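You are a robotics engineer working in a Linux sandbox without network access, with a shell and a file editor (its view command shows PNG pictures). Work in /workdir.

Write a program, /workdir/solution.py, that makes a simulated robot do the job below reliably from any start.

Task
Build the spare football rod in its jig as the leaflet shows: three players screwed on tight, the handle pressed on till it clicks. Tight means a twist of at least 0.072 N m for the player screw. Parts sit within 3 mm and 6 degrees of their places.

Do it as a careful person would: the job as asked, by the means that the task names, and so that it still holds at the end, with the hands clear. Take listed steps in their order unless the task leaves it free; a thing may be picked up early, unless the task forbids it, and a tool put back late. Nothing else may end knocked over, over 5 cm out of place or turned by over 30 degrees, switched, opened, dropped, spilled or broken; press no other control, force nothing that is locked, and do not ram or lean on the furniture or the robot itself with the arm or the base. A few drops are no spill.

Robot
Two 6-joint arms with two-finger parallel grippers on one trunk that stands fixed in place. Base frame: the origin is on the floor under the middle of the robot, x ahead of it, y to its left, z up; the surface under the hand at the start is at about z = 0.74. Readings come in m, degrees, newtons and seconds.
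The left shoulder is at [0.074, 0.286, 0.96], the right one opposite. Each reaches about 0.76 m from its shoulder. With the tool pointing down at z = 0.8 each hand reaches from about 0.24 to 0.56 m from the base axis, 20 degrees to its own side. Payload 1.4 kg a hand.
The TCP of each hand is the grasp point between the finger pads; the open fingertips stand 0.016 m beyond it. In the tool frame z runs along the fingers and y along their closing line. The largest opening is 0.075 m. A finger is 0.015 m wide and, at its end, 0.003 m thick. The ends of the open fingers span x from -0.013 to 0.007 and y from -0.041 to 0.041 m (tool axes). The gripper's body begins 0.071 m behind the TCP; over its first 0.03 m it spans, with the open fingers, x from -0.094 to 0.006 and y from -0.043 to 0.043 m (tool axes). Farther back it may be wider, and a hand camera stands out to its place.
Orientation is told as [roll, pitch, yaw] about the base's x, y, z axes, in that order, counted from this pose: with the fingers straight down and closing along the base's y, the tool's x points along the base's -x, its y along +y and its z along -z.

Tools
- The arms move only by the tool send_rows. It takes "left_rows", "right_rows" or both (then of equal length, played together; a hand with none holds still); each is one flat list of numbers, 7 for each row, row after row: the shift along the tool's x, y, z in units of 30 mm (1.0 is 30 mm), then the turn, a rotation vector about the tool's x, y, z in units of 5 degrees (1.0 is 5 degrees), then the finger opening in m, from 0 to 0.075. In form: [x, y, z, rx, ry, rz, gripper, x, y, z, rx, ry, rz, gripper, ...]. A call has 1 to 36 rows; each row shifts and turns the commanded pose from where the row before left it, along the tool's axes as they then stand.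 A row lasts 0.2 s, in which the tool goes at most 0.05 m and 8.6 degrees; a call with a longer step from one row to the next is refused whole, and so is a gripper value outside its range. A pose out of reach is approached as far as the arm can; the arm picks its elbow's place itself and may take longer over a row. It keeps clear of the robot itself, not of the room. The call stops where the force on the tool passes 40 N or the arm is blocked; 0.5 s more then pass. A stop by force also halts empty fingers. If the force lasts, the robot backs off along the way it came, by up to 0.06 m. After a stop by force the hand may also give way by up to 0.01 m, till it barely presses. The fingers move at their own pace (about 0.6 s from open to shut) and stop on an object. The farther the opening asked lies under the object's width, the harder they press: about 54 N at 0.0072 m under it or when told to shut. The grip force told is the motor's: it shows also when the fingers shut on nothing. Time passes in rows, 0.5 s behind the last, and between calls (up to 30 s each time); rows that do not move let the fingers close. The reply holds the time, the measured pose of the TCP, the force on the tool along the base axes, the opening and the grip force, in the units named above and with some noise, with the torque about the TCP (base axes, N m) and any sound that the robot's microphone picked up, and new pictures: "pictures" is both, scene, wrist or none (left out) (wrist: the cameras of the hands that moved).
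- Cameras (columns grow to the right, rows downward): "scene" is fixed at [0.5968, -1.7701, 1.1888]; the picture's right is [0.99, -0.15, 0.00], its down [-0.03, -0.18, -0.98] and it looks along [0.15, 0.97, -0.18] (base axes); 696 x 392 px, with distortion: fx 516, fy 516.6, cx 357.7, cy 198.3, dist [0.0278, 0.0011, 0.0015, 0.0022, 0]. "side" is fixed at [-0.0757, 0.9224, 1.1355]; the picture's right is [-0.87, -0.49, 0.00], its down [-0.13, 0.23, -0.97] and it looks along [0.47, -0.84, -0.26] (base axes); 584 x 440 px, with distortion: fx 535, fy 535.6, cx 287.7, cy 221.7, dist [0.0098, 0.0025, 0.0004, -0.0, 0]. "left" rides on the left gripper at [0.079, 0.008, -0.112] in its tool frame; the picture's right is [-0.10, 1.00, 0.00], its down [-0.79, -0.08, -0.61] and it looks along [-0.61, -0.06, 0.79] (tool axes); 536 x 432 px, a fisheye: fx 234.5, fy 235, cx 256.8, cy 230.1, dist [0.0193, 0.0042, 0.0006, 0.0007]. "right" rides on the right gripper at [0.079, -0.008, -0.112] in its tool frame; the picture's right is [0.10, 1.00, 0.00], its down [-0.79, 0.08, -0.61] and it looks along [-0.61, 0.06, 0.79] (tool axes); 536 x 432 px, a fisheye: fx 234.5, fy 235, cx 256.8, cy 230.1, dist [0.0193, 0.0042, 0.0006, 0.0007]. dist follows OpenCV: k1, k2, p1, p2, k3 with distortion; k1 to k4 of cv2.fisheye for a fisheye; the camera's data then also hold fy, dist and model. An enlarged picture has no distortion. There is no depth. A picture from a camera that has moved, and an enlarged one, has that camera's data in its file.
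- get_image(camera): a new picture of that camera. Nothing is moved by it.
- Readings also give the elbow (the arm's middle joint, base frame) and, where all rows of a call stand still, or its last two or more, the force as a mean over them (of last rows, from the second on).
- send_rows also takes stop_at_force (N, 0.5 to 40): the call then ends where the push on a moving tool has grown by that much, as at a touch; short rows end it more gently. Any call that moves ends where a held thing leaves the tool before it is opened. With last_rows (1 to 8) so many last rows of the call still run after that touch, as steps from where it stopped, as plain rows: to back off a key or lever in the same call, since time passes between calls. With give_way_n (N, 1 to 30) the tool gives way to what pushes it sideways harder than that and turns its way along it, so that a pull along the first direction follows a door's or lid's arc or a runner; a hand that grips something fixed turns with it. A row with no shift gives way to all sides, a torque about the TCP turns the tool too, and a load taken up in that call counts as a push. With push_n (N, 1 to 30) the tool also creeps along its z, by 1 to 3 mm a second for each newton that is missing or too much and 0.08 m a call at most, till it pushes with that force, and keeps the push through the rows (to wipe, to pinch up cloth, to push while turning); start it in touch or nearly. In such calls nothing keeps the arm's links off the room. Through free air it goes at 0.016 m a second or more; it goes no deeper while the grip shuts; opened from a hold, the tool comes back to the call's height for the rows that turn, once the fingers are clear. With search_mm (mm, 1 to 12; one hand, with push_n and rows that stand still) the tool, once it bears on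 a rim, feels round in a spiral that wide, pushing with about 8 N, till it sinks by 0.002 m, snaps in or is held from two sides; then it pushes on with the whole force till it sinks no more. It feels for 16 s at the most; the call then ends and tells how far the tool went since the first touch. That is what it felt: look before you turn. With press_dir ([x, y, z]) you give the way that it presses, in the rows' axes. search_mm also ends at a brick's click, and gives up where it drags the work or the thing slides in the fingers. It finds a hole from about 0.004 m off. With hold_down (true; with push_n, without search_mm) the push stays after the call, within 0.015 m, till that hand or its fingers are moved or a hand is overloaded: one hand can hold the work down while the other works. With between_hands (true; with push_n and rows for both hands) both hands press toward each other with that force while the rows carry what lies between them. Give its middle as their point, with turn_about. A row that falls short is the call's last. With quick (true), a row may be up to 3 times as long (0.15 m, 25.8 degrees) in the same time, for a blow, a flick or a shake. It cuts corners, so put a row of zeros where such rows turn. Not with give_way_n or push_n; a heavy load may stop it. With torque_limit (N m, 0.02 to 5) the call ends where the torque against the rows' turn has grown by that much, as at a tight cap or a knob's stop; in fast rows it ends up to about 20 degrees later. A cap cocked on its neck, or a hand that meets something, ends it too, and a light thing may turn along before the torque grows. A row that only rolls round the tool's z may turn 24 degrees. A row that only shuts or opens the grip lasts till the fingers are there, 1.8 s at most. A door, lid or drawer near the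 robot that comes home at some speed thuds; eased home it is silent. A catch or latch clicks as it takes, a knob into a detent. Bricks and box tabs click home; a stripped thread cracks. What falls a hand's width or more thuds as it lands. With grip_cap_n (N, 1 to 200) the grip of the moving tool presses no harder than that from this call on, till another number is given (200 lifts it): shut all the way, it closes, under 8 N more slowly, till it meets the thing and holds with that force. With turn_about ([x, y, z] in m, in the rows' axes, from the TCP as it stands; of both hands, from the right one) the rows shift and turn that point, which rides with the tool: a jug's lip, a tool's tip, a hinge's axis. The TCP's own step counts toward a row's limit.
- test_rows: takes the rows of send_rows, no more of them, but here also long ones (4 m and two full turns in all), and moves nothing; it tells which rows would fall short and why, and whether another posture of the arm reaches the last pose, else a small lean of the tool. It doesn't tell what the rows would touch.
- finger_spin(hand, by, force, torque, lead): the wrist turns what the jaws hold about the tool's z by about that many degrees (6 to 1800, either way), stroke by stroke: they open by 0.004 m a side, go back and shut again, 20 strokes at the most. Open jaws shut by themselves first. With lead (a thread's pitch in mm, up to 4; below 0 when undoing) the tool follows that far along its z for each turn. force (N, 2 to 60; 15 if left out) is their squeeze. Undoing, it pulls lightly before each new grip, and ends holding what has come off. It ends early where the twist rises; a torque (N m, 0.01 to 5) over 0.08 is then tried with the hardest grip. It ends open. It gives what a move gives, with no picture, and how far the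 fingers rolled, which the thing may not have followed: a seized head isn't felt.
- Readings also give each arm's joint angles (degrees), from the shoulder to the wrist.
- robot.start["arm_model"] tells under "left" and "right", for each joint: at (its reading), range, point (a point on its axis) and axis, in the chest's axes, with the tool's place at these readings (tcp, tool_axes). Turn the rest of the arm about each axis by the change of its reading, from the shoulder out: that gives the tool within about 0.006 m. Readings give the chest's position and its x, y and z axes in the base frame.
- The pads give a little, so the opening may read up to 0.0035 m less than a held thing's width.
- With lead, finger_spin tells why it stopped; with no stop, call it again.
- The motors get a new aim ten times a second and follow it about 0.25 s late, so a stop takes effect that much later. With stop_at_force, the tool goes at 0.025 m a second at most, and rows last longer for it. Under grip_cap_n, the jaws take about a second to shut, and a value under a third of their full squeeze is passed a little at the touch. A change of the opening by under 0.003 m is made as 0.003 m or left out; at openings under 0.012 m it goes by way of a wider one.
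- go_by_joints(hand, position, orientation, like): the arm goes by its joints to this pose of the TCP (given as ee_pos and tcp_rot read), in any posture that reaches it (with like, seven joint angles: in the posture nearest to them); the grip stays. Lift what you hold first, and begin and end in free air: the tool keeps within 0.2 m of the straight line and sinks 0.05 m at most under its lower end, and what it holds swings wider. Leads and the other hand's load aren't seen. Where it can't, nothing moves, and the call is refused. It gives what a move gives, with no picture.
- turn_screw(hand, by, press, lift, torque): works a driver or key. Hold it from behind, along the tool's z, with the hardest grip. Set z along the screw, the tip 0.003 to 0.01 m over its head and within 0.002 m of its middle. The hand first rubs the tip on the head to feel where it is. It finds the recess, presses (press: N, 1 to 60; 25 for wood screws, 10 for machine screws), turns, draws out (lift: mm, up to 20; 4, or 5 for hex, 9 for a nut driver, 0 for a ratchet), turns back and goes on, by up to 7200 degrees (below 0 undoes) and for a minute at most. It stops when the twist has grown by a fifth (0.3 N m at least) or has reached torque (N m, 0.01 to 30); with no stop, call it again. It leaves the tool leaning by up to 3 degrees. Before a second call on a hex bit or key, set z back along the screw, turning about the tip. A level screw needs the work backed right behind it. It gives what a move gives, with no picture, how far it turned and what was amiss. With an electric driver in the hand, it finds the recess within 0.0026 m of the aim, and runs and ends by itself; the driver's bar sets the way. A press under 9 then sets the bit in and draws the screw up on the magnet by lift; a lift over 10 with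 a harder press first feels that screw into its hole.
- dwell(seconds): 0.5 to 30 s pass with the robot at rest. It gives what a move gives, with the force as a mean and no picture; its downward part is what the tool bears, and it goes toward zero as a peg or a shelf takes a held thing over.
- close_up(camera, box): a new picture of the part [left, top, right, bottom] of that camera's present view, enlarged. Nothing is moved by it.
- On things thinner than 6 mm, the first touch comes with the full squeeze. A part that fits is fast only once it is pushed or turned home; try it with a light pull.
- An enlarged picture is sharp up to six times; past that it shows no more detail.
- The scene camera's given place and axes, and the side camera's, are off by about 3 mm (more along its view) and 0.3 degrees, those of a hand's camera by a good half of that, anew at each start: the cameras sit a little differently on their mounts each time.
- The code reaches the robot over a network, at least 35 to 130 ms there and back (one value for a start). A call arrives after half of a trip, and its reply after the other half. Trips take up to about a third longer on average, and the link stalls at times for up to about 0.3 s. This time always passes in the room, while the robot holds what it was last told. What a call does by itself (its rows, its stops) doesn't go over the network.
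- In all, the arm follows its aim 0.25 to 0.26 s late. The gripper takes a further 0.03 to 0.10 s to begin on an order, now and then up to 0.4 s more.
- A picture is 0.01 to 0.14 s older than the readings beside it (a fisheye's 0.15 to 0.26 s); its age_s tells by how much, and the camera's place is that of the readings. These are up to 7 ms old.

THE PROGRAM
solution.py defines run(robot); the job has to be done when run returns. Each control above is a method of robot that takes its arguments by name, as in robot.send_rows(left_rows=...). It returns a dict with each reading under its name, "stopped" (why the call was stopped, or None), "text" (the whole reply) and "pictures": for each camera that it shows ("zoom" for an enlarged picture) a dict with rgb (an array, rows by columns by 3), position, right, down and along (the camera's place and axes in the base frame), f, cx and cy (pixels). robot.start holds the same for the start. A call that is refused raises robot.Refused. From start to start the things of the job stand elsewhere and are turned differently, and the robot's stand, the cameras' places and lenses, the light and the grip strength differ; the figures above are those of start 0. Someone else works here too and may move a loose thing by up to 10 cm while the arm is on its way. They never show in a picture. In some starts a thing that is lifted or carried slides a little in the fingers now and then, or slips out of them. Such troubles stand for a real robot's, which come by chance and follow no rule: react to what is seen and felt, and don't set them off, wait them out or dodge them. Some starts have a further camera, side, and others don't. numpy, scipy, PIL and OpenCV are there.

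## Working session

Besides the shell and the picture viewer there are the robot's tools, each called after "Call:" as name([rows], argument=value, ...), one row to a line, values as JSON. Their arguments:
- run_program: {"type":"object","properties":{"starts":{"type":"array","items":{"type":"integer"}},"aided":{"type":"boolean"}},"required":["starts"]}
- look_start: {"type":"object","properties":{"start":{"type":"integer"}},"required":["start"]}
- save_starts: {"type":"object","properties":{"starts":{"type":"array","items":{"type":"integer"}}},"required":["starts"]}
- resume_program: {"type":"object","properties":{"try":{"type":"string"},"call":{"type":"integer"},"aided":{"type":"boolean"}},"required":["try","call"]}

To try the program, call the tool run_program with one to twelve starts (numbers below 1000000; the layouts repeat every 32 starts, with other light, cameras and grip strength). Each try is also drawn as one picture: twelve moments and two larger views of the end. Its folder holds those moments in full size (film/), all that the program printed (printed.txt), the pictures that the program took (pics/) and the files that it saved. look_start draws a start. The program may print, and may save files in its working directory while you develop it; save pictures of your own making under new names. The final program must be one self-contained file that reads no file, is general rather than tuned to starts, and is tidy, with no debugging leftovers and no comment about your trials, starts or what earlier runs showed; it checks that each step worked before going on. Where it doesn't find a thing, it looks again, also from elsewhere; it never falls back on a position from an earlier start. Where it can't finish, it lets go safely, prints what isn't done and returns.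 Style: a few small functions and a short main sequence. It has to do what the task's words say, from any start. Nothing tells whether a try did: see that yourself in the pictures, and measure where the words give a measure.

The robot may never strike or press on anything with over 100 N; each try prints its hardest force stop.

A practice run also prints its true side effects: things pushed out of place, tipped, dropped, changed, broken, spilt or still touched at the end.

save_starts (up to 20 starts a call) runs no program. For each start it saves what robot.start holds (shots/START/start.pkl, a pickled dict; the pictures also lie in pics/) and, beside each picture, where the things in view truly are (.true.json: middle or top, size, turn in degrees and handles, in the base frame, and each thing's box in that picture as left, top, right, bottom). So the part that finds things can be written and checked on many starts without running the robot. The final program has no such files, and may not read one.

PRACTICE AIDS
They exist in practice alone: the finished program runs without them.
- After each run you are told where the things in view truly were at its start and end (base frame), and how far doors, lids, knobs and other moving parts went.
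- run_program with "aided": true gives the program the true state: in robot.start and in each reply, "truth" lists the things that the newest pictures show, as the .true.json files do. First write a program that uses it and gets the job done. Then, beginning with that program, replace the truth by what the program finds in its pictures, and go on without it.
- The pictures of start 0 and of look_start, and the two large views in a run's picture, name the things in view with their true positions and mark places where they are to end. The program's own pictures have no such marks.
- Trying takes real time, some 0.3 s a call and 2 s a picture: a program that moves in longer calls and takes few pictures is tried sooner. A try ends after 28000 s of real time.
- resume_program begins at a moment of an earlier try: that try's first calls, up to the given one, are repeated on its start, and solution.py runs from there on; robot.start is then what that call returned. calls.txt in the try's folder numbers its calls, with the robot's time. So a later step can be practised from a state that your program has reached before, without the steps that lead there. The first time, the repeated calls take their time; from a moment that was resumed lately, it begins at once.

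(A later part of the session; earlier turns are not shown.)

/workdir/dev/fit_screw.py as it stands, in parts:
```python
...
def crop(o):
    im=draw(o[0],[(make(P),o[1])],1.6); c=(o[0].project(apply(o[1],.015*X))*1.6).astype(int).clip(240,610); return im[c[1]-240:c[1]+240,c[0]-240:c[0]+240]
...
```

```bash
cd /workdir; ls runs/056_start146/pics | grep png | tr '\n' ' '; echo; wc -l runs/056_start146/calls.txt; cat mont.py; cat dev/hooks.py; cat mkstates.py
```

```text
000_left.png 000_right.png 000_scene.png 000_side.png 001_left.png 002_right.png 003_zoom.png 010_zoom.png 013_zoom.png 017_zoom.png 020_zoom.png 021_zoom.png 022_zoom.png 029_zoom.png 033_zoom.png 036_zoom.png 040_zoom.png 041_zoom.png 045_zoom.png 048_zoom.png 054_zoom.png 058_zoom.png 061_zoom.png 065_zoom.png 068_zoom.png 072_zoom.png 079_zoom.png 082_zoom.png 085_zoom.png 089_zoom.png 092_zoom.png 096_zoom.png 1002_zoom.png 1005_zoom.png 1008_zoom.png 1020_zoom.png 1024_zoom.png 1027_zoom.png 1035_zoom.png 103_zoom.png 1048_zoom.png 1051_zoom.png 1053_zoom.png 1064_zoom.png 1067_zoom.png 106_zoom.png 1079_zoom.png 1082_zoom.png 1093_zoom.png 1096_zoom.png 109_zoom.png 1108_zoom.png 1111_zoom.png 1123_zoom.png 1126_zoom.png 1129_zoom.png 1151_zoom.png 1155_zoom.png 1158_zoom.png 1161_zoom.png 1164_zoom.png 1167_zoom.png 1170_zoom.png 1173_zoom.png 1176_zoom.png 1183_zoom.png 1186_zoom.png 1189_zoom.png 118_zoom.png 1192_zoom.png 1195_zoom.png 1200_zoom.png 1206_zoom.png 1209_zoom.png 1214_zoom.png 1218_zoom.png 1223_zoom.png 122_zoom.png 1232_zoom.png 1244_zoom.png 1246_zoom.png 1248_zoom.png 1259_zoom.png 1263_zoom.png 1266_zoom.png 126_zoom.png 1277_zoom.png 1280_zoom.png 1291_zoom.png 1294_zoom.png 1297_zoom.png 1308_zoom.png 1311_zoom.png 1322_zoom.png 1337_zoom.png 1341_zoom.png 1344_zoom.png 1351_zoom.png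 1363_zoom.png 1365_zoom.png 1367_zoom.png 1378_zoom.png 1381_zoom.png 1393_zoom.png 1397_zoom.png 1400_zoom.png 140_zoom.png 143_zoom.png 146_zoom.png 150_zoom.png 153_zoom.png 158_zoom.png 163_zoom.png 176_zoom.png 179_zoom.png 181_zoom.png 184_zoom.png 187_zoom.png 191_zoom.png 195_zoom.png 199_zoom.png 202_zoom.png 217_zoom.png 222_zoom.png 225_zoom.png 232_zoom.png 234_zoom.png 237_zoom.png 241_zoom.png 249_zoom.png 253_zoom.png 256_zoom.png 273_zoom.png 276_zoom.png 280_zoom.png 283_zoom.png 287_zoom.png 290_zoom.png 305_zoom.png 314_zoom.png 316_zoom.png 326_zoom.png 329_zoom.png 332_zoom.png 336_zoom.png 348_zoom.png 354_zoom.png 362_zoom.png 365_zoom.png 372_zoom.png 375_zoom.png 377_zoom.png 381_zoom.png 387_zoom.png 391_zoom.png 397_zoom.png 401_zoom.png 404_zoom.png 416_zoom.png 419_zoom.png 421_zoom.png 425_zoom.png 428_zoom.png 431_zoom.png 436_zoom.png 440_zoom.png 451_zoom.png 454_zoom.png 456_zoom.png 461_zoom.png 464_zoom.png 470_zoom.png 472_zoom.png 480_zoom.png 492_zoom.png 495_zoom.png 497_zoom.png 500_zoom.png 503_zoom.png 506_zoom.png 511_zoom.png 515_zoom.png 521_zoom.png 525_zoom.png 528_zoom.png 536_zoom.png 549_zoom.png 551_zoom.png 555_zoom.png 559_zoom.png 563_zoom.png 567_zoom.png 570_zoom.png 582_zoom.png 594_zoom.png 597_zoom.png 599_zoom.png 611_zoom.png 614_zoom.png 626_zoom.png 629_zoom.png 641_zoom.png 645_zoom.png 648_zoom.png 659_zoom.png 671_zoom.png 674_zoom.png 676_zoom.png 689_zoom.png 692_zoom.png 703_zoom.png 713_zoom.png 717_zoom.png 720_zoom.png 728_zoom.png 741_zoom.png 743_zoom.png 745_zoom.png 756_zoom.png 759_zoom.png 772_zoom.png 775_zoom.png 778_zoom.png 781_zoom.png 784_zoom.png 788_zoom.png 790_zoom.png 799_zoom.png 802_zoom.png 806_zoom.png 809_zoom.png 812_zoom.png 816_zoom.png 819_zoom.png 822_zoom.png 825_zoom.png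 828_zoom.png 831_zoom.png 834_zoom.png 837_zoom.png 840_zoom.png 847_zoom.png 850_zoom.png 853_zoom.png 856_zoom.png 859_zoom.png 864_zoom.png 867_zoom.png 870_zoom.png 873_zoom.png 877_zoom.png 880_zoom.png 890_zoom.png 902_zoom.png 904_zoom.png 906_zoom.png 909_zoom.png 912_zoom.png 915_zoom.png 918_zoom.png 921_zoom.png 933_zoom.png 938_zoom.png 941_zoom.png 958_zoom.png 962_zoom.png 964_zoom.png 974_zoom.png 987_zoom.png 989_zoom.png 991_zoom.png 
1354 runs/056_start146/calls.txt
import sys
from PIL import Image, ImageDraw
def mont(files, out, cols=2, scale=1.0):
    ims=[Image.open(f).convert('RGB') for f in files]
    if scale!=1: ims=[i.resize((int(i.width*scale),int(i.height*scale)),Image.LANCZOS) for i in ims]
    w=max(i.width for i in ims);h=max(i.height for i in ims)
    rows=(len(ims)+cols-1)//cols
    M=Image.new('RGB',(w*cols,h*rows))
    for k,i in enumerate(ims):
        ImageDraw.Draw(i).text((3,3),files[k].split('/')[-1],fill=(255,255,0))
        M.paste(i,((k%cols)*w,(k//cols)*h))
    M.save(out)
if __name__=='__main__':
    mont(sys.argv[4:],sys.argv[1],int(sys.argv[2]),float(sys.argv[3]))


# ---- dev hooks
import pickle, warnings, traceback; warnings.simplefilter("ignore")
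np.set_printoptions(precision=2, suppress=True, linewidth=200)
LOG, MOVES, CTX, STATES = [], [], {}, {}
def mm(T):
    d = untwist(T); return np.r_[d[:3] * 1000, np.degrees(d[3:])].round(1)
def dump():
    pickle.dump(LOG, open('log.pkl', 'wb')); pickle.dump(MOVES, open('moves.pkl', 'wb')); pickle.dump(STATES, open('states.pkl', 'wb'))
_send = Arm.send
def send_logged(self, aims, *a, **k):
    q0, aim0 = self.q, self.aim
    try:
        return _send(self, aims, *a, **k)
    finally:
        MOVES.append(dict(n=CTX['robot'].n, hand=self.hand, q0=q0, aim0=aim0, aims=np.atleast_2d(aims), q=self.q, aim=self.aim, force=self.reply[self.hand + '_force'], torque=self.reply[self.hand + '_torque'], told=self.told, tool=self.tool, width=self.width, clock=self.reply['clock']))
Arm.send = send_logged
class Spy:
    def __init__(self, robot):
        self._r, self.start, self.Refused, self.truth, self.n, self.pics = robot, robot.start, robot.Refused, robot.start.get('truth'), 0, 0
    def __getattr__(self, name):
        def call(**k):
            self.n += 1
            r = getattr(self._r, name)(**k)
            self.pics += len(r.get('pictures') or ())
            if r.get('truth'): self.truth = r['truth']
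            if r.get('heard'): say('HEARD', r['heard'])
            if r.get('stopped') and 'torque' not in r['stopped']: say('STOPPED', r['stopped'])
            return r
        return call
NAMES = {JIG: 'jig', BACK: 'back', FRONT: 'front', HANDLE: 'handle', ROD: 'rod', RESTING_ROD: 'rrod', SCREW: 'screw', SCREW_BLOCK: 'sblock', TOOL_BLOCK: 'tblock', SCREWDRIVER: 'driver', ROD_REST: 'rest', LEAFLET: 'leaflet', UNSEEN: 'unseen', ROD_END: 'end', LOOSE_ROD: 'lrod'}
NOTES = open('notes.txt', 'w')
def say(*a):
    print('[%d]' % CTX['robot'].n, *a, file=NOTES, flush=True)
def place_text(T):
    return '(%.1f %.1f %.1f | %.1f %.1f %.1f)' % (*(T[:3, 3] * 1000), *Rotation.from_matrix(T[:3, :3]).as_euler('xyz', degrees=True))
def note(tag, *a):
    if tag in ('fix', 'refine', 'near'):
        view, thing, T, share = a
        if not hasattr(view, 'number'): view.number = len(LOG) - 1
        LOG[view.number]['items'].append((tag, NAMES.get(thing.shape, 'jig'), view.eye, thing.T, T, share))
        say('v%d' % view.number, tag, NAMES.get(thing.shape), '%.2f' % share, place_text(T), 'moved', mm(inv(thing.T) @ T))
    elif tag == 'plan':
        arm, thing, n, place, direct, cost = a; g = GRIPS[thing.shape]
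        say('PLAN %.1f' % cost, arm.hand, NAMES[thing.shape], place_text(thing.T), 'grip', place_text(g.poses[n] @ inv(pose(DOWN))), round(g.openings[n], 4), 'to', place_text(place), direct)
    elif tag == 'grip':
        arm, thing, grip = a
        say('grip off', mm(inv(thing.T @ grip) @ arm.tool), 'q', arm.q.round(0))
    elif tag == 'step':
        bench, name = a; names = list(STEPS.values())
        if name in names:
            k = names.index(name); again = sum(1 for key in STATES if key % 100 == k)
            say('STEP', k + 100 * again, name, 'clock', bench.arms[0].reply['clock'], bench.arms[1].reply['clock']); save_state(bench, k + 100 * again); dump()
            if k == 2 and not again:
                for t in bench.things: say('  ', NAMES[t.shape], place_text(t.T))
            if k == CTX.get('until'): raise SystemExit
    else:
        say(tag, *a)
        if tag == 'TROUBLE' and not isinstance(a[1], Trouble): say('BUG', traceback.format_exc())
_look = Arm.look
def look_logged(self, *a, **k):
    view = _look(self, *a, **k); view.number = len(LOG)
    LOG.append(dict(lens={k: v for k, v in view.lens.items() if k != 'rgb'}, pic=self.robot.pics - 1, eye=view.eye, free=cv2.imencode('.png', view.free)[1], items=[], truth=self.robot.truth, n=self.robot.n, tool=self.tool, hand=self.hand, width=self.width, q=self.q))
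    return view
Arm.look = look_logged
def save_state(bench, k):
    arms = []
    for a in bench.arms:
        d = {k: v for k, v in a.__dict__.items() if k not in ('robot', 'reply', 'held')}; d['lens'] = {k: v for k, v in a.lens.items() if k != 'rgb'}
        d['held'] = bench.things.index(a.held) if a.held else None; arms.append(d)
    STATES[k] = pickle.dumps(dict(things=[(NAMES[t.shape], t.T, t.placed) for t in bench.things], arms=arms, n=CTX['robot'].n, k=k, sides=bench.sides, done=[list(STEPS).index(s) for s in bench.done], more=[(t.troubles, t.shunned) for t in bench.things]))
def restore(robot, state):
    s = pickle.loads(state); shapes = {v: k for k, v in NAMES.items()}
    bench = Bench.__new__(Bench); bench.unseen = bench.busy = None; bench.arms = []; bench.things = []; bench.sides = s['sides']; bench.rng = np.random.default_rng(0); bench.surveys = 1; bench.doubtful = []
    for n, T, placed in s['things']:
        bench.add(shapes[n], T).placed = placed; bench.things[-1].turned = 0
        if n == 'unseen': bench.unseen = bench.things[-1]
    bench.jig = bench.things[0]; bench.done = {list(STEPS)[k] for k in s.get('done', range(s['k']))}
    for t, m in zip(bench.things, s.get('more', ())): t.troubles, t.shunned = m
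    for d in s['arms']:
        a = Arm.__new__(Arm); a.__dict__.update(d); a.robot = robot; a.reply = robot.start; a.lens = dict(a.lens, rgb=np.zeros((432, 536, 3))); bench.arms.append(a)
        a.held = None if a.held is None else bench.things[a.held]
    return bench, s
_run = run
def run(robot):
    robot = CTX['robot'] = Spy(robot)
    try:
        if 'STATE' in globals():
            bench, s = restore(robot, STATE); robot.n = s['n']
            if 'experiment' in globals():
                return experiment(bench)
            undone = work(bench)
            attempt(bench, 'taking the hands clear', withdraw); print('undone', undone[:1])
        else:
            _run(robot)
    except SystemExit:
        pass
    except Exception:
        say(traceback.format_exc()); print(traceback.format_exc()[-600:])
    finally:
        dump()
import sys,base64,pickle
out=[]
for a in sys.argv[1:]:
    run,k,*u=a.split(':')
    s=pickle.load(open(f'/workdir/runs/{run}/states.pkl','rb'))[int(k)]
    out.append((base64.b64encode(s), int(u[0]) if u else None)); print(run,'call',pickle.loads(s)['n'])
open('/workdir/dev/state.py','w').write('''
import base64
MANY = %r
_run2 = run
def run(robot):
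    global STATE
    def gap(m):
        return sum(np.linalg.norm(d['told'][:3, 3] - robot.start[d['hand'] + '_ee_pos']) for d in pickle.loads(base64.b64decode(m[0]))['arms'])
    s, CTX['until'] = min(MANY, key=gap); STATE = base64.b64decode(s); print('gap', min(map(gap, MANY)))
    _run2(robot)
''' % out)
```

View /workdir/runs/056_start146/film.png

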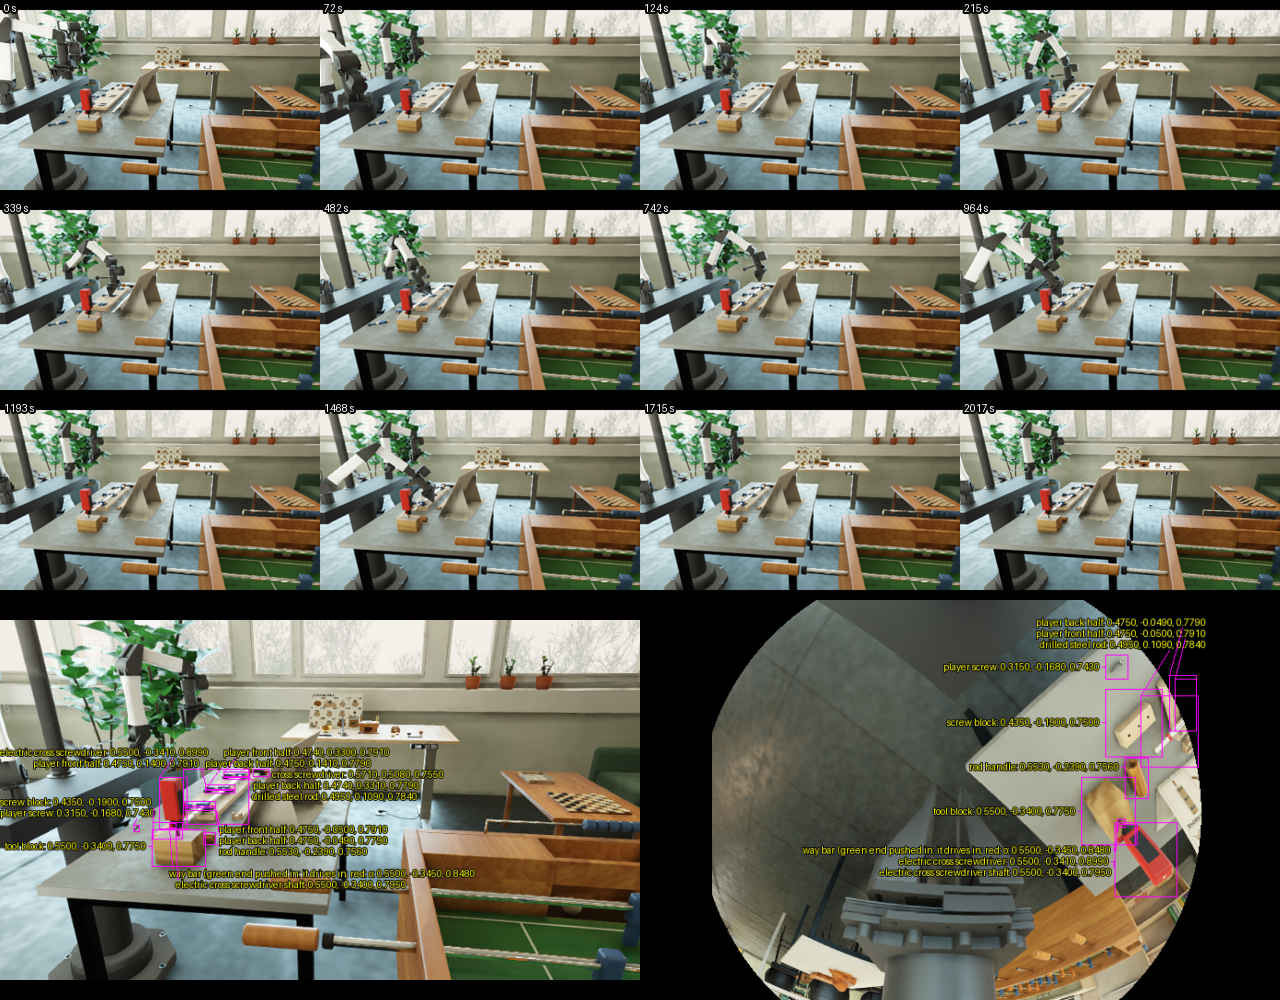

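```bash
cd /workdir/runs/056_start146/pics; python3 /workdir/mont.py /tmp/a.png 5 0.45 $(for n in 549 551 555 559 563 567 570 582 594 597 599 611 614 626 629 641 645 648 659 671; do echo ${n}_zoom.png; done); python3 -c "
from PIL import Image; print(Image.open('/tmp/a.png').size, Image.open('549_zoom.png').size)"; sed -n '1,5p;590,600p' ../calls.txt
```

```text
(1205, 964) (536, 536)
1 0.3 s get_image
2 2.0 s get_image
3 3.5 s close_up
4 3.7 s test_rows
5 10.2 s send_rows
590 898.9 s test_rows
591 901.0 s send_rows
592 901.5 s test_rows
593 903.8 s send_rows
594 904.1 s close_up
595 904.8 s test_rows
596 907.5 s send_rows
597 908.7 s send_rows
598 909.1 s close_up
599 909.3 s test_rows
600 911.5 s send_rows
```

View /tmp/a.png

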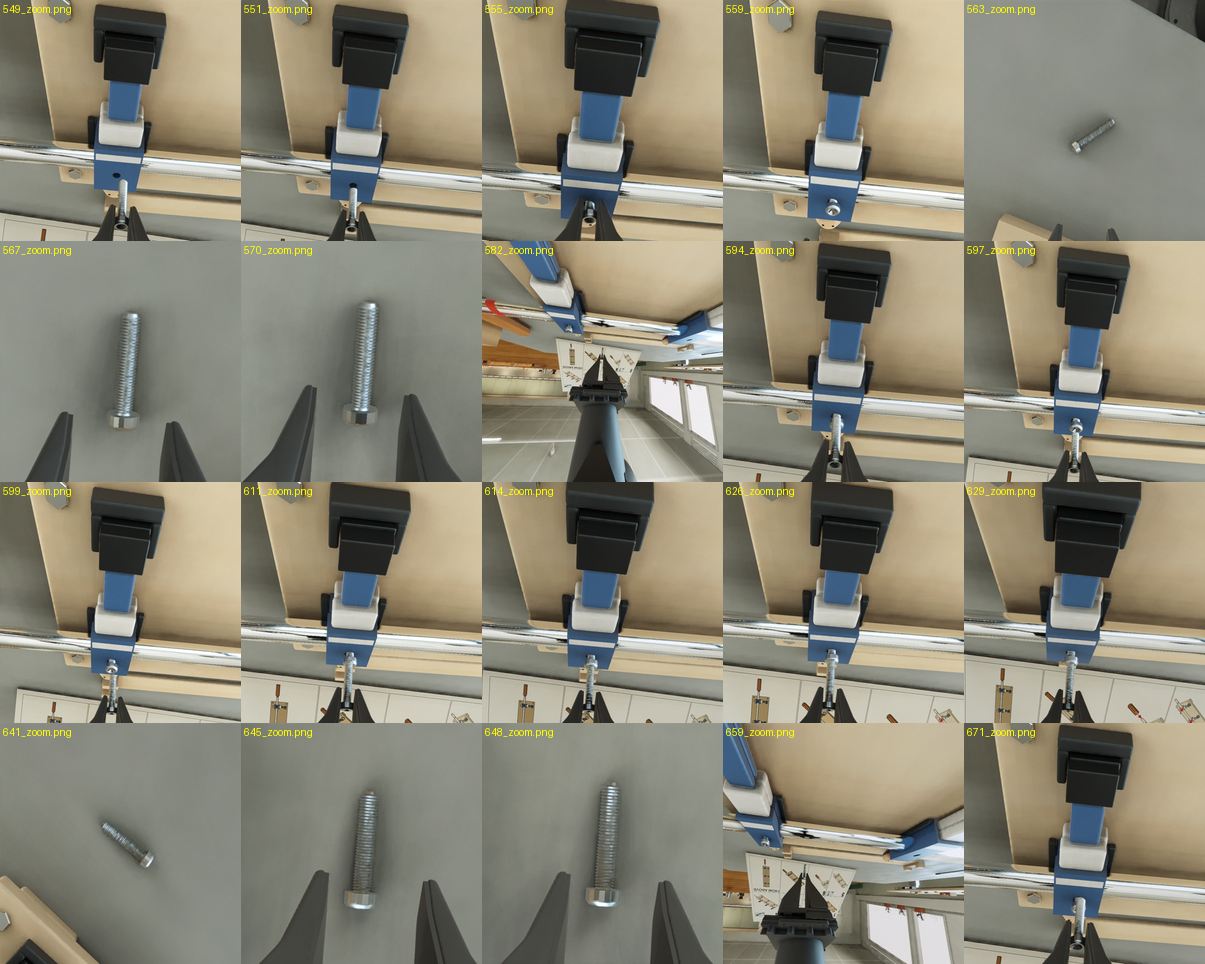

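```bash
cd /workdir/runs/056_start146/pics; python3 - <<'E'
from PIL import Image
a=Image.open('559_zoom.png').crop((170,380,320,530)).resize((600,600),Image.LANCZOS)
b=Image.open('511_zoom.png') if False else Image.open('515_zoom.png').resize((600,600))
M=Image.new('RGB',(1200,600)); M.paste(a,(0,0)); M.paste(b,(600,0)); M.save('/tmp/a.png')
E
cat 559_zoom.json; cd /workdir; cat src/b_vision.py
```

```text
{"position": [0.3677, -0.0498, 0.9255], "right": [-0.0539, 0.9986, 0.0002], "down": [0.4601, 0.0246, 0.8875], "along": [0.8862, 0.0478, -0.4608], "f": 608.9, "cx": 238.0, "cy": 611.5, "age_s": 0.197}

# ---------------------------------------------------------------- outlines and how they are fitted

ANY, DARK, LIGHT = (0, 0, 0), (-.58, -.58, -.58), (.58, .58, .58)
BLUE, WARM, RED, STEEL = (-.9, -.2, .5), (.7, 0, -.7), (.5, -.9, -.4), (.9, .1, -.45)


class Shape:
    """A thing's edges and solid boxes. An edge point holds its place, its tangent, the normals of the two
    faces that meet there, the radius of their fillet and how the thing's colour differs from what lies behind."""

    def __init__(self, step=2.0):
        self.step, self.rows, self.solids, self.dark = step, np.zeros((0, 16)), [], []

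    def add(self, points, tangent, n1, n2, radius, tone):
        columns = [points * MM, tangent, n1, n2, [radius * MM], tone]
        self.rows = np.vstack([self.rows, np.hstack([np.broadcast_to(c, (len(points), np.shape(c)[-1])) for c in columns])])

    def edge(self, a, b, n1, n2, radius=0, tone=ANY, step=None):
        a, b = np.array(a, float), np.array(b, float)
        n = max(1, int(np.linalg.norm(b - a) / (step or self.step) + 0.37))
        self.add(a + np.outer((np.arange(n) + 0.5) / n, b - a), unit(b - a), unit(n1), unit(n2), radius, tone)

    def solid(self, a, b, inset=0):
        self.solids.append(np.array([np.minimum(a, b) + inset, np.maximum(a, b) - inset]) * MM)

    def box(self, a, b, radius=0, tone=ANY, step=None):
        self.solid(a, b, 0.35 * radius)
        if tone == DARK:
            self.dark.append(self.solids[-1])
        corner = np.array([np.minimum(a, b) + radius, np.maximum(a, b) - radius], float)
        for (j, k), sj, sk in itertools.product(((1, 2), (2, 0), (0, 1)), (0, 1), (0, 1)):
            ends = corner.copy()
            ends[:, j], ends[:, k] = corner[sj, j], corner[sk, k]
            self.edge(*ends, np.eye(3)[j] * (2 * sj - 1), np.eye(3)[k] * (2 * sk - 1), radius, tone, step)

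    def ring(self, centre, radius, normal=Z, tone=ANY, n=16, hole=False):
        """The rim of a round face, or of a hole in a face."""
        u = unit(np.cross(normal, (0.3, 0.5, 0.7)))
        angle = np.arange(n)[:, None] * 2 * np.pi / n
        out = np.cos(angle) * u + np.sin(angle) * np.cross(normal, u)
        self.add(centre + radius * out, np.cross(normal, out), normal, unit(normal + 0.01 * out) if hole else out, 0, tone)

    def tube(self, a, b, radius, tone=ANY, step=None):
        u = unit(np.cross(np.subtract(b, a), (0.3, 0.5, 0.7)))
        v = np.cross(unit(np.subtract(b, a)), u)
        for n1, n2 in ((u, v), (v, -u), (-u, -v), (-v, u)):
            self.edge(a, b, n1, n2, radius, tone, step)


def project(lens, points):
    """The pixels of points that are told in the camera's own axes."""
    off = np.maximum(np.linalg.norm(points[..., :2], axis=-1, keepdims=True), 1e-9)
    if lens.get('model') == 'fisheye':
        angle = np.arctan2(off, points[..., 2:])
        out = angle * np.polyval(np.r_[lens['dist'][::-1], 1], angle ** 2)
    else:
        out = off / np.maximum(points[..., 2:], MM)
    return points[..., :2] / off * out * (lens['f'], lens.get('fy', lens['f'])) + (lens['cx'], lens['cy'])


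def sample(image, pixels):
    return cv2.remap(image, pixels.astype(np.float32), None, cv2.INTER_LINEAR, borderMode=cv2.BORDER_REPLICATE)


class View:
    """A picture, the pose `eye` of its camera, and the pixels that the hand leaves `free`."""

    def __init__(self, picture, eye):
        self.lens, self.eye, self.marks = picture, eye, None
        self.rgb = picture['rgb'].astype(np.float32)
        self.free = np.zeros(self.rgb.shape[:2], np.uint8)
        self.free[3:-3, 3:-3] = 1

    def project(self, points):
        return project(self.lens, (points - self.eye[:3, 3]) @ self.eye[:3, :3])

    def sees(self, pixels):
        rows, columns = self.free.shape
        return self.free[np.clip(pixels[..., 1], 0, rows - 1).astype(int), np.clip(pixels[..., 0], 0, columns - 1).astype(int)] > 0

    def cover(self, points, margin):
        """Leaves out what the hull of these points hides."""
        hull = cv2.convexHull(np.clip(self.project(points), -3000, 3000).astype(np.int32))
        cv2.fillConvexPoly(self.free, hull, 0)
        cv2.polylines(self.free, [hull], True, 0, 2 * margin)

    def without(self, things, floor=TABLE):
        """A copy that also leaves out what these things cover; what makes up the floor itself covers nothing."""
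        view = copy.copy(self)
        view.free = self.free.copy()
        for T, (low, high) in ((T, solid) for shape, T in things for solid in shape.solids):
            points = apply(T, grid(low - 3 * MM, high + 3 * MM, 0.05))
            ahead = apply(inv(self.eye), points)[:, 2] > 0.03
            if ahead.any() and points[:, 2].max() > floor + 4 * MM:
                view.cover(points[ahead], 1)
        return view

    def plan(self, low, high, z, step):
        """The level plane at z as seen from above: its points, their colours and which of them are in view."""
        x, y = np.meshgrid(np.arange(low[0], high[0], step), np.arange(low[1], high[1], step), indexing='ij')
        points = np.stack([x, y, np.full(x.shape, z)], -1)
        pixels = self.project(points)
        return points, sample(self.rgb, pixels), self.sees(pixels)


def behind(points, eye, solids, inset):
    """Which of the points one of the boxes hides from the eye."""
    if not len(solids):
        return np.zeros(len(points), bool)
    t = (np.array(solids) + [[inset], [-inset]] - points[:, None, None]) / ((eye - points)[:, None, None] + 1e-12)
    near, far = t.min(2).max(2), t.max(2).min(2)
    return ((near < far) & (far > 0) & (near < 1)).any(1)


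def outline(view, shape, T, others=()):
    """The edge points that show when the shape lies at T: place on the shape, pixel, outward normal, tone."""
    eye = apply(inv(T), view.eye[:3, 3])
    rows = shape.rows[view.sees(view.project(apply(T, shape.rows[:, :3])))]
    points, tangent, n1, n2, radius, tone = np.split(rows, [3, 6, 9, 12, 13], 1)
    ray = unit(eye - points)
    f1, f2 = (n1 * ray).sum(1), (n2 * ray).sum(1)
    rim, hole = f1 * f2 < 0, ((n1 * n2).sum(1) > 0.99) & (f1 > 0.15)
    crease = (np.minimum(f1, f2) > 0.12) & (radius[:, 0] == 0)
    out = unit(np.cross(tangent, ray))
    out *= np.sign((out * np.where(hole[:, None], n2 - n1, n1 + n2)).sum(1, keepdims=True) + 1e-15)
    points = points + radius * out
    pixels = view.project(apply(T, points))
    normal = unit(view.project(apply(T, points + 0.1 * MM * tangent)) - pixels)[:, ::-1] * (1, -1)
    normal *= np.sign((normal * (view.project(apply(T, points + 0.1 * MM * out)) - pixels)).sum(1, keepdims=True))
    keep = (rim | hole | crease) & view.sees(pixels) & (np.abs((ray * tangent).sum(1)) < 0.96)
    keep[keep] = ~behind(points[keep], eye, shape.solids, 0.25 * MM)
    black = keep & (tone == DARK).all(1) & ~hole
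    keep[black] = ~behind((points + 0.6 * MM * out)[black], (points - 0.03 * ray)[black], shape.dark, 0)
    for other, place in others:
        keep[keep] = ~behind(apply(inv(place) @ T, points[keep]), apply(inv(place), view.eye[:3, 3]), other.solids, -0.5 * MM)
    return points[keep], pixels[keep], normal[keep], (tone * (rim | hole)[:, None])[keep]


def motion(view, T, points, pixels):
    """How the points' pixels follow each of the six small moves of the shape."""
    return np.moveaxis(view.project(apply(T @ twist(np.eye(6) * 1e-5), points)) - pixels, 0, -1) / 1e-5


def contrast(step, tone):
    """How much a colour step, inside less outside, looks like the edge that is expected."""
    return np.where(tone.any(-1), np.maximum((step * tone).sum(-1), 0), 0.7 * np.linalg.norm(step, axis=-1))


def search(view, shape, T, unsure, others=(), tries=1500):
    """Places a shape roughly: ever narrower random tries, scored on ever sharper copies of the picture."""
    rng = np.random.default_rng(0)
    seen = outline(view, shape, T, others)
    if len(seen[0]) < 10:
        return T
    pick = rng.permutation(len(seen[0]))[:160]
    points, pixels, normal, tone = (part[pick] for part in seen)
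    spread = np.linalg.cholesky(unsure)
    follow = motion(view, T, points, pixels) @ spread
    width = np.sqrt((follow ** 2).sum((1, 2)).mean() / 2)
    moves = np.vstack([np.zeros(6), rng.normal(size=(tries, 6))])
    for shrink in (0.4, 0.2, 0.1, 0.05):
        blur = float(np.clip(width * shrink * 0.5, 1.2, 7))
        image = cv2.GaussianBlur(view.rgb, (0, 0), blur * 0.7)
        at = pixels + np.einsum('nij,mj->mni', follow, moves)
        strength = contrast(sample(image, at - blur * normal) - sample(image, at + blur * normal), tone)
        best = moves[np.argsort(0.003 * (moves ** 2).sum(1) - (strength / (strength + 40)).mean(1))[:15]]
        moves = np.vstack([best, best[rng.integers(15, size=tries // 2)] + rng.normal(size=(tries // 2, 6)) * shrink])
    return T @ twist(spread @ best[0])


def peaks(view, pixels, normal, tone, reach):
    """The edges of the picture that lie across each outline point: their offsets and strengths (0 to 1)."""
    k = np.arange(-reach - 2, reach + 3)
    line = pixels[:, None] + k[:, None] * normal[:, None]
    colour = sum(sample(view.rgb, line + side * normal[:, None, ::-1] * (1, -1)) for side in (-1.5, 0, 1.5)) / 3
    step = contrast(colour[:, :-2] - colour[:, 2:], tone[:, None])
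    before, here, after = step[:, :-2], step[:, 1:-1], step[:, 2:]
    top = (here >= before) & (here > after) & (here > 4)
    offset = k[2:-2] + 0.5 * (after - before) / np.maximum(2 * here - before - after, 1e-6)
    return top * offset, top * here / (here + 15) * np.sqrt(here / (here.max(1, keepdims=True) + 1e-6))


def fit(view, shape, T, unsure, others=(), rough=True):
    """Places a shape on the picture's edges. Gives its pose, the share of its outline that was found,
    and the information that the picture holds about the pose."""
    start, prior = T, np.linalg.inv(unsure)
    if rough:
        T = search(view, shape, T, unsure, others)
    for reach in (8, 5, 3):
        points, pixels, normal, tone = outline(view, shape, T, others)
        if len(points) < 10:
            return start, 0.0, np.zeros((6, 6))
        follow = np.einsum('ni,nij->nj', normal, motion(view, T, points, pixels))
        offset, strength = peaks(view, pixels, normal, tone, reach)
        gone, move = untwist(inv(start) @ T), np.zeros(6)
        for width in np.geomspace(reach * 0.6, max(0.6, reach * 0.2), 6):
            weight = strength * np.exp(-0.5 * ((offset - (follow @ move)[:, None]) / width) ** 2)
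            weight /= (weight.sum(1, keepdims=True) + 0.15) * max(1.0, width) ** 2
            information = follow.T * weight.sum(1) @ follow
            move = np.linalg.solve(information + prior, follow.T @ (weight * offset).sum(1) - prior @ gone)
        T = T @ twist(move)
    found = ((np.abs(offset - (follow @ move)[:, None]) < 1.3) & (strength > 0.25)).any(1)
    return T, found.mean(), information
```

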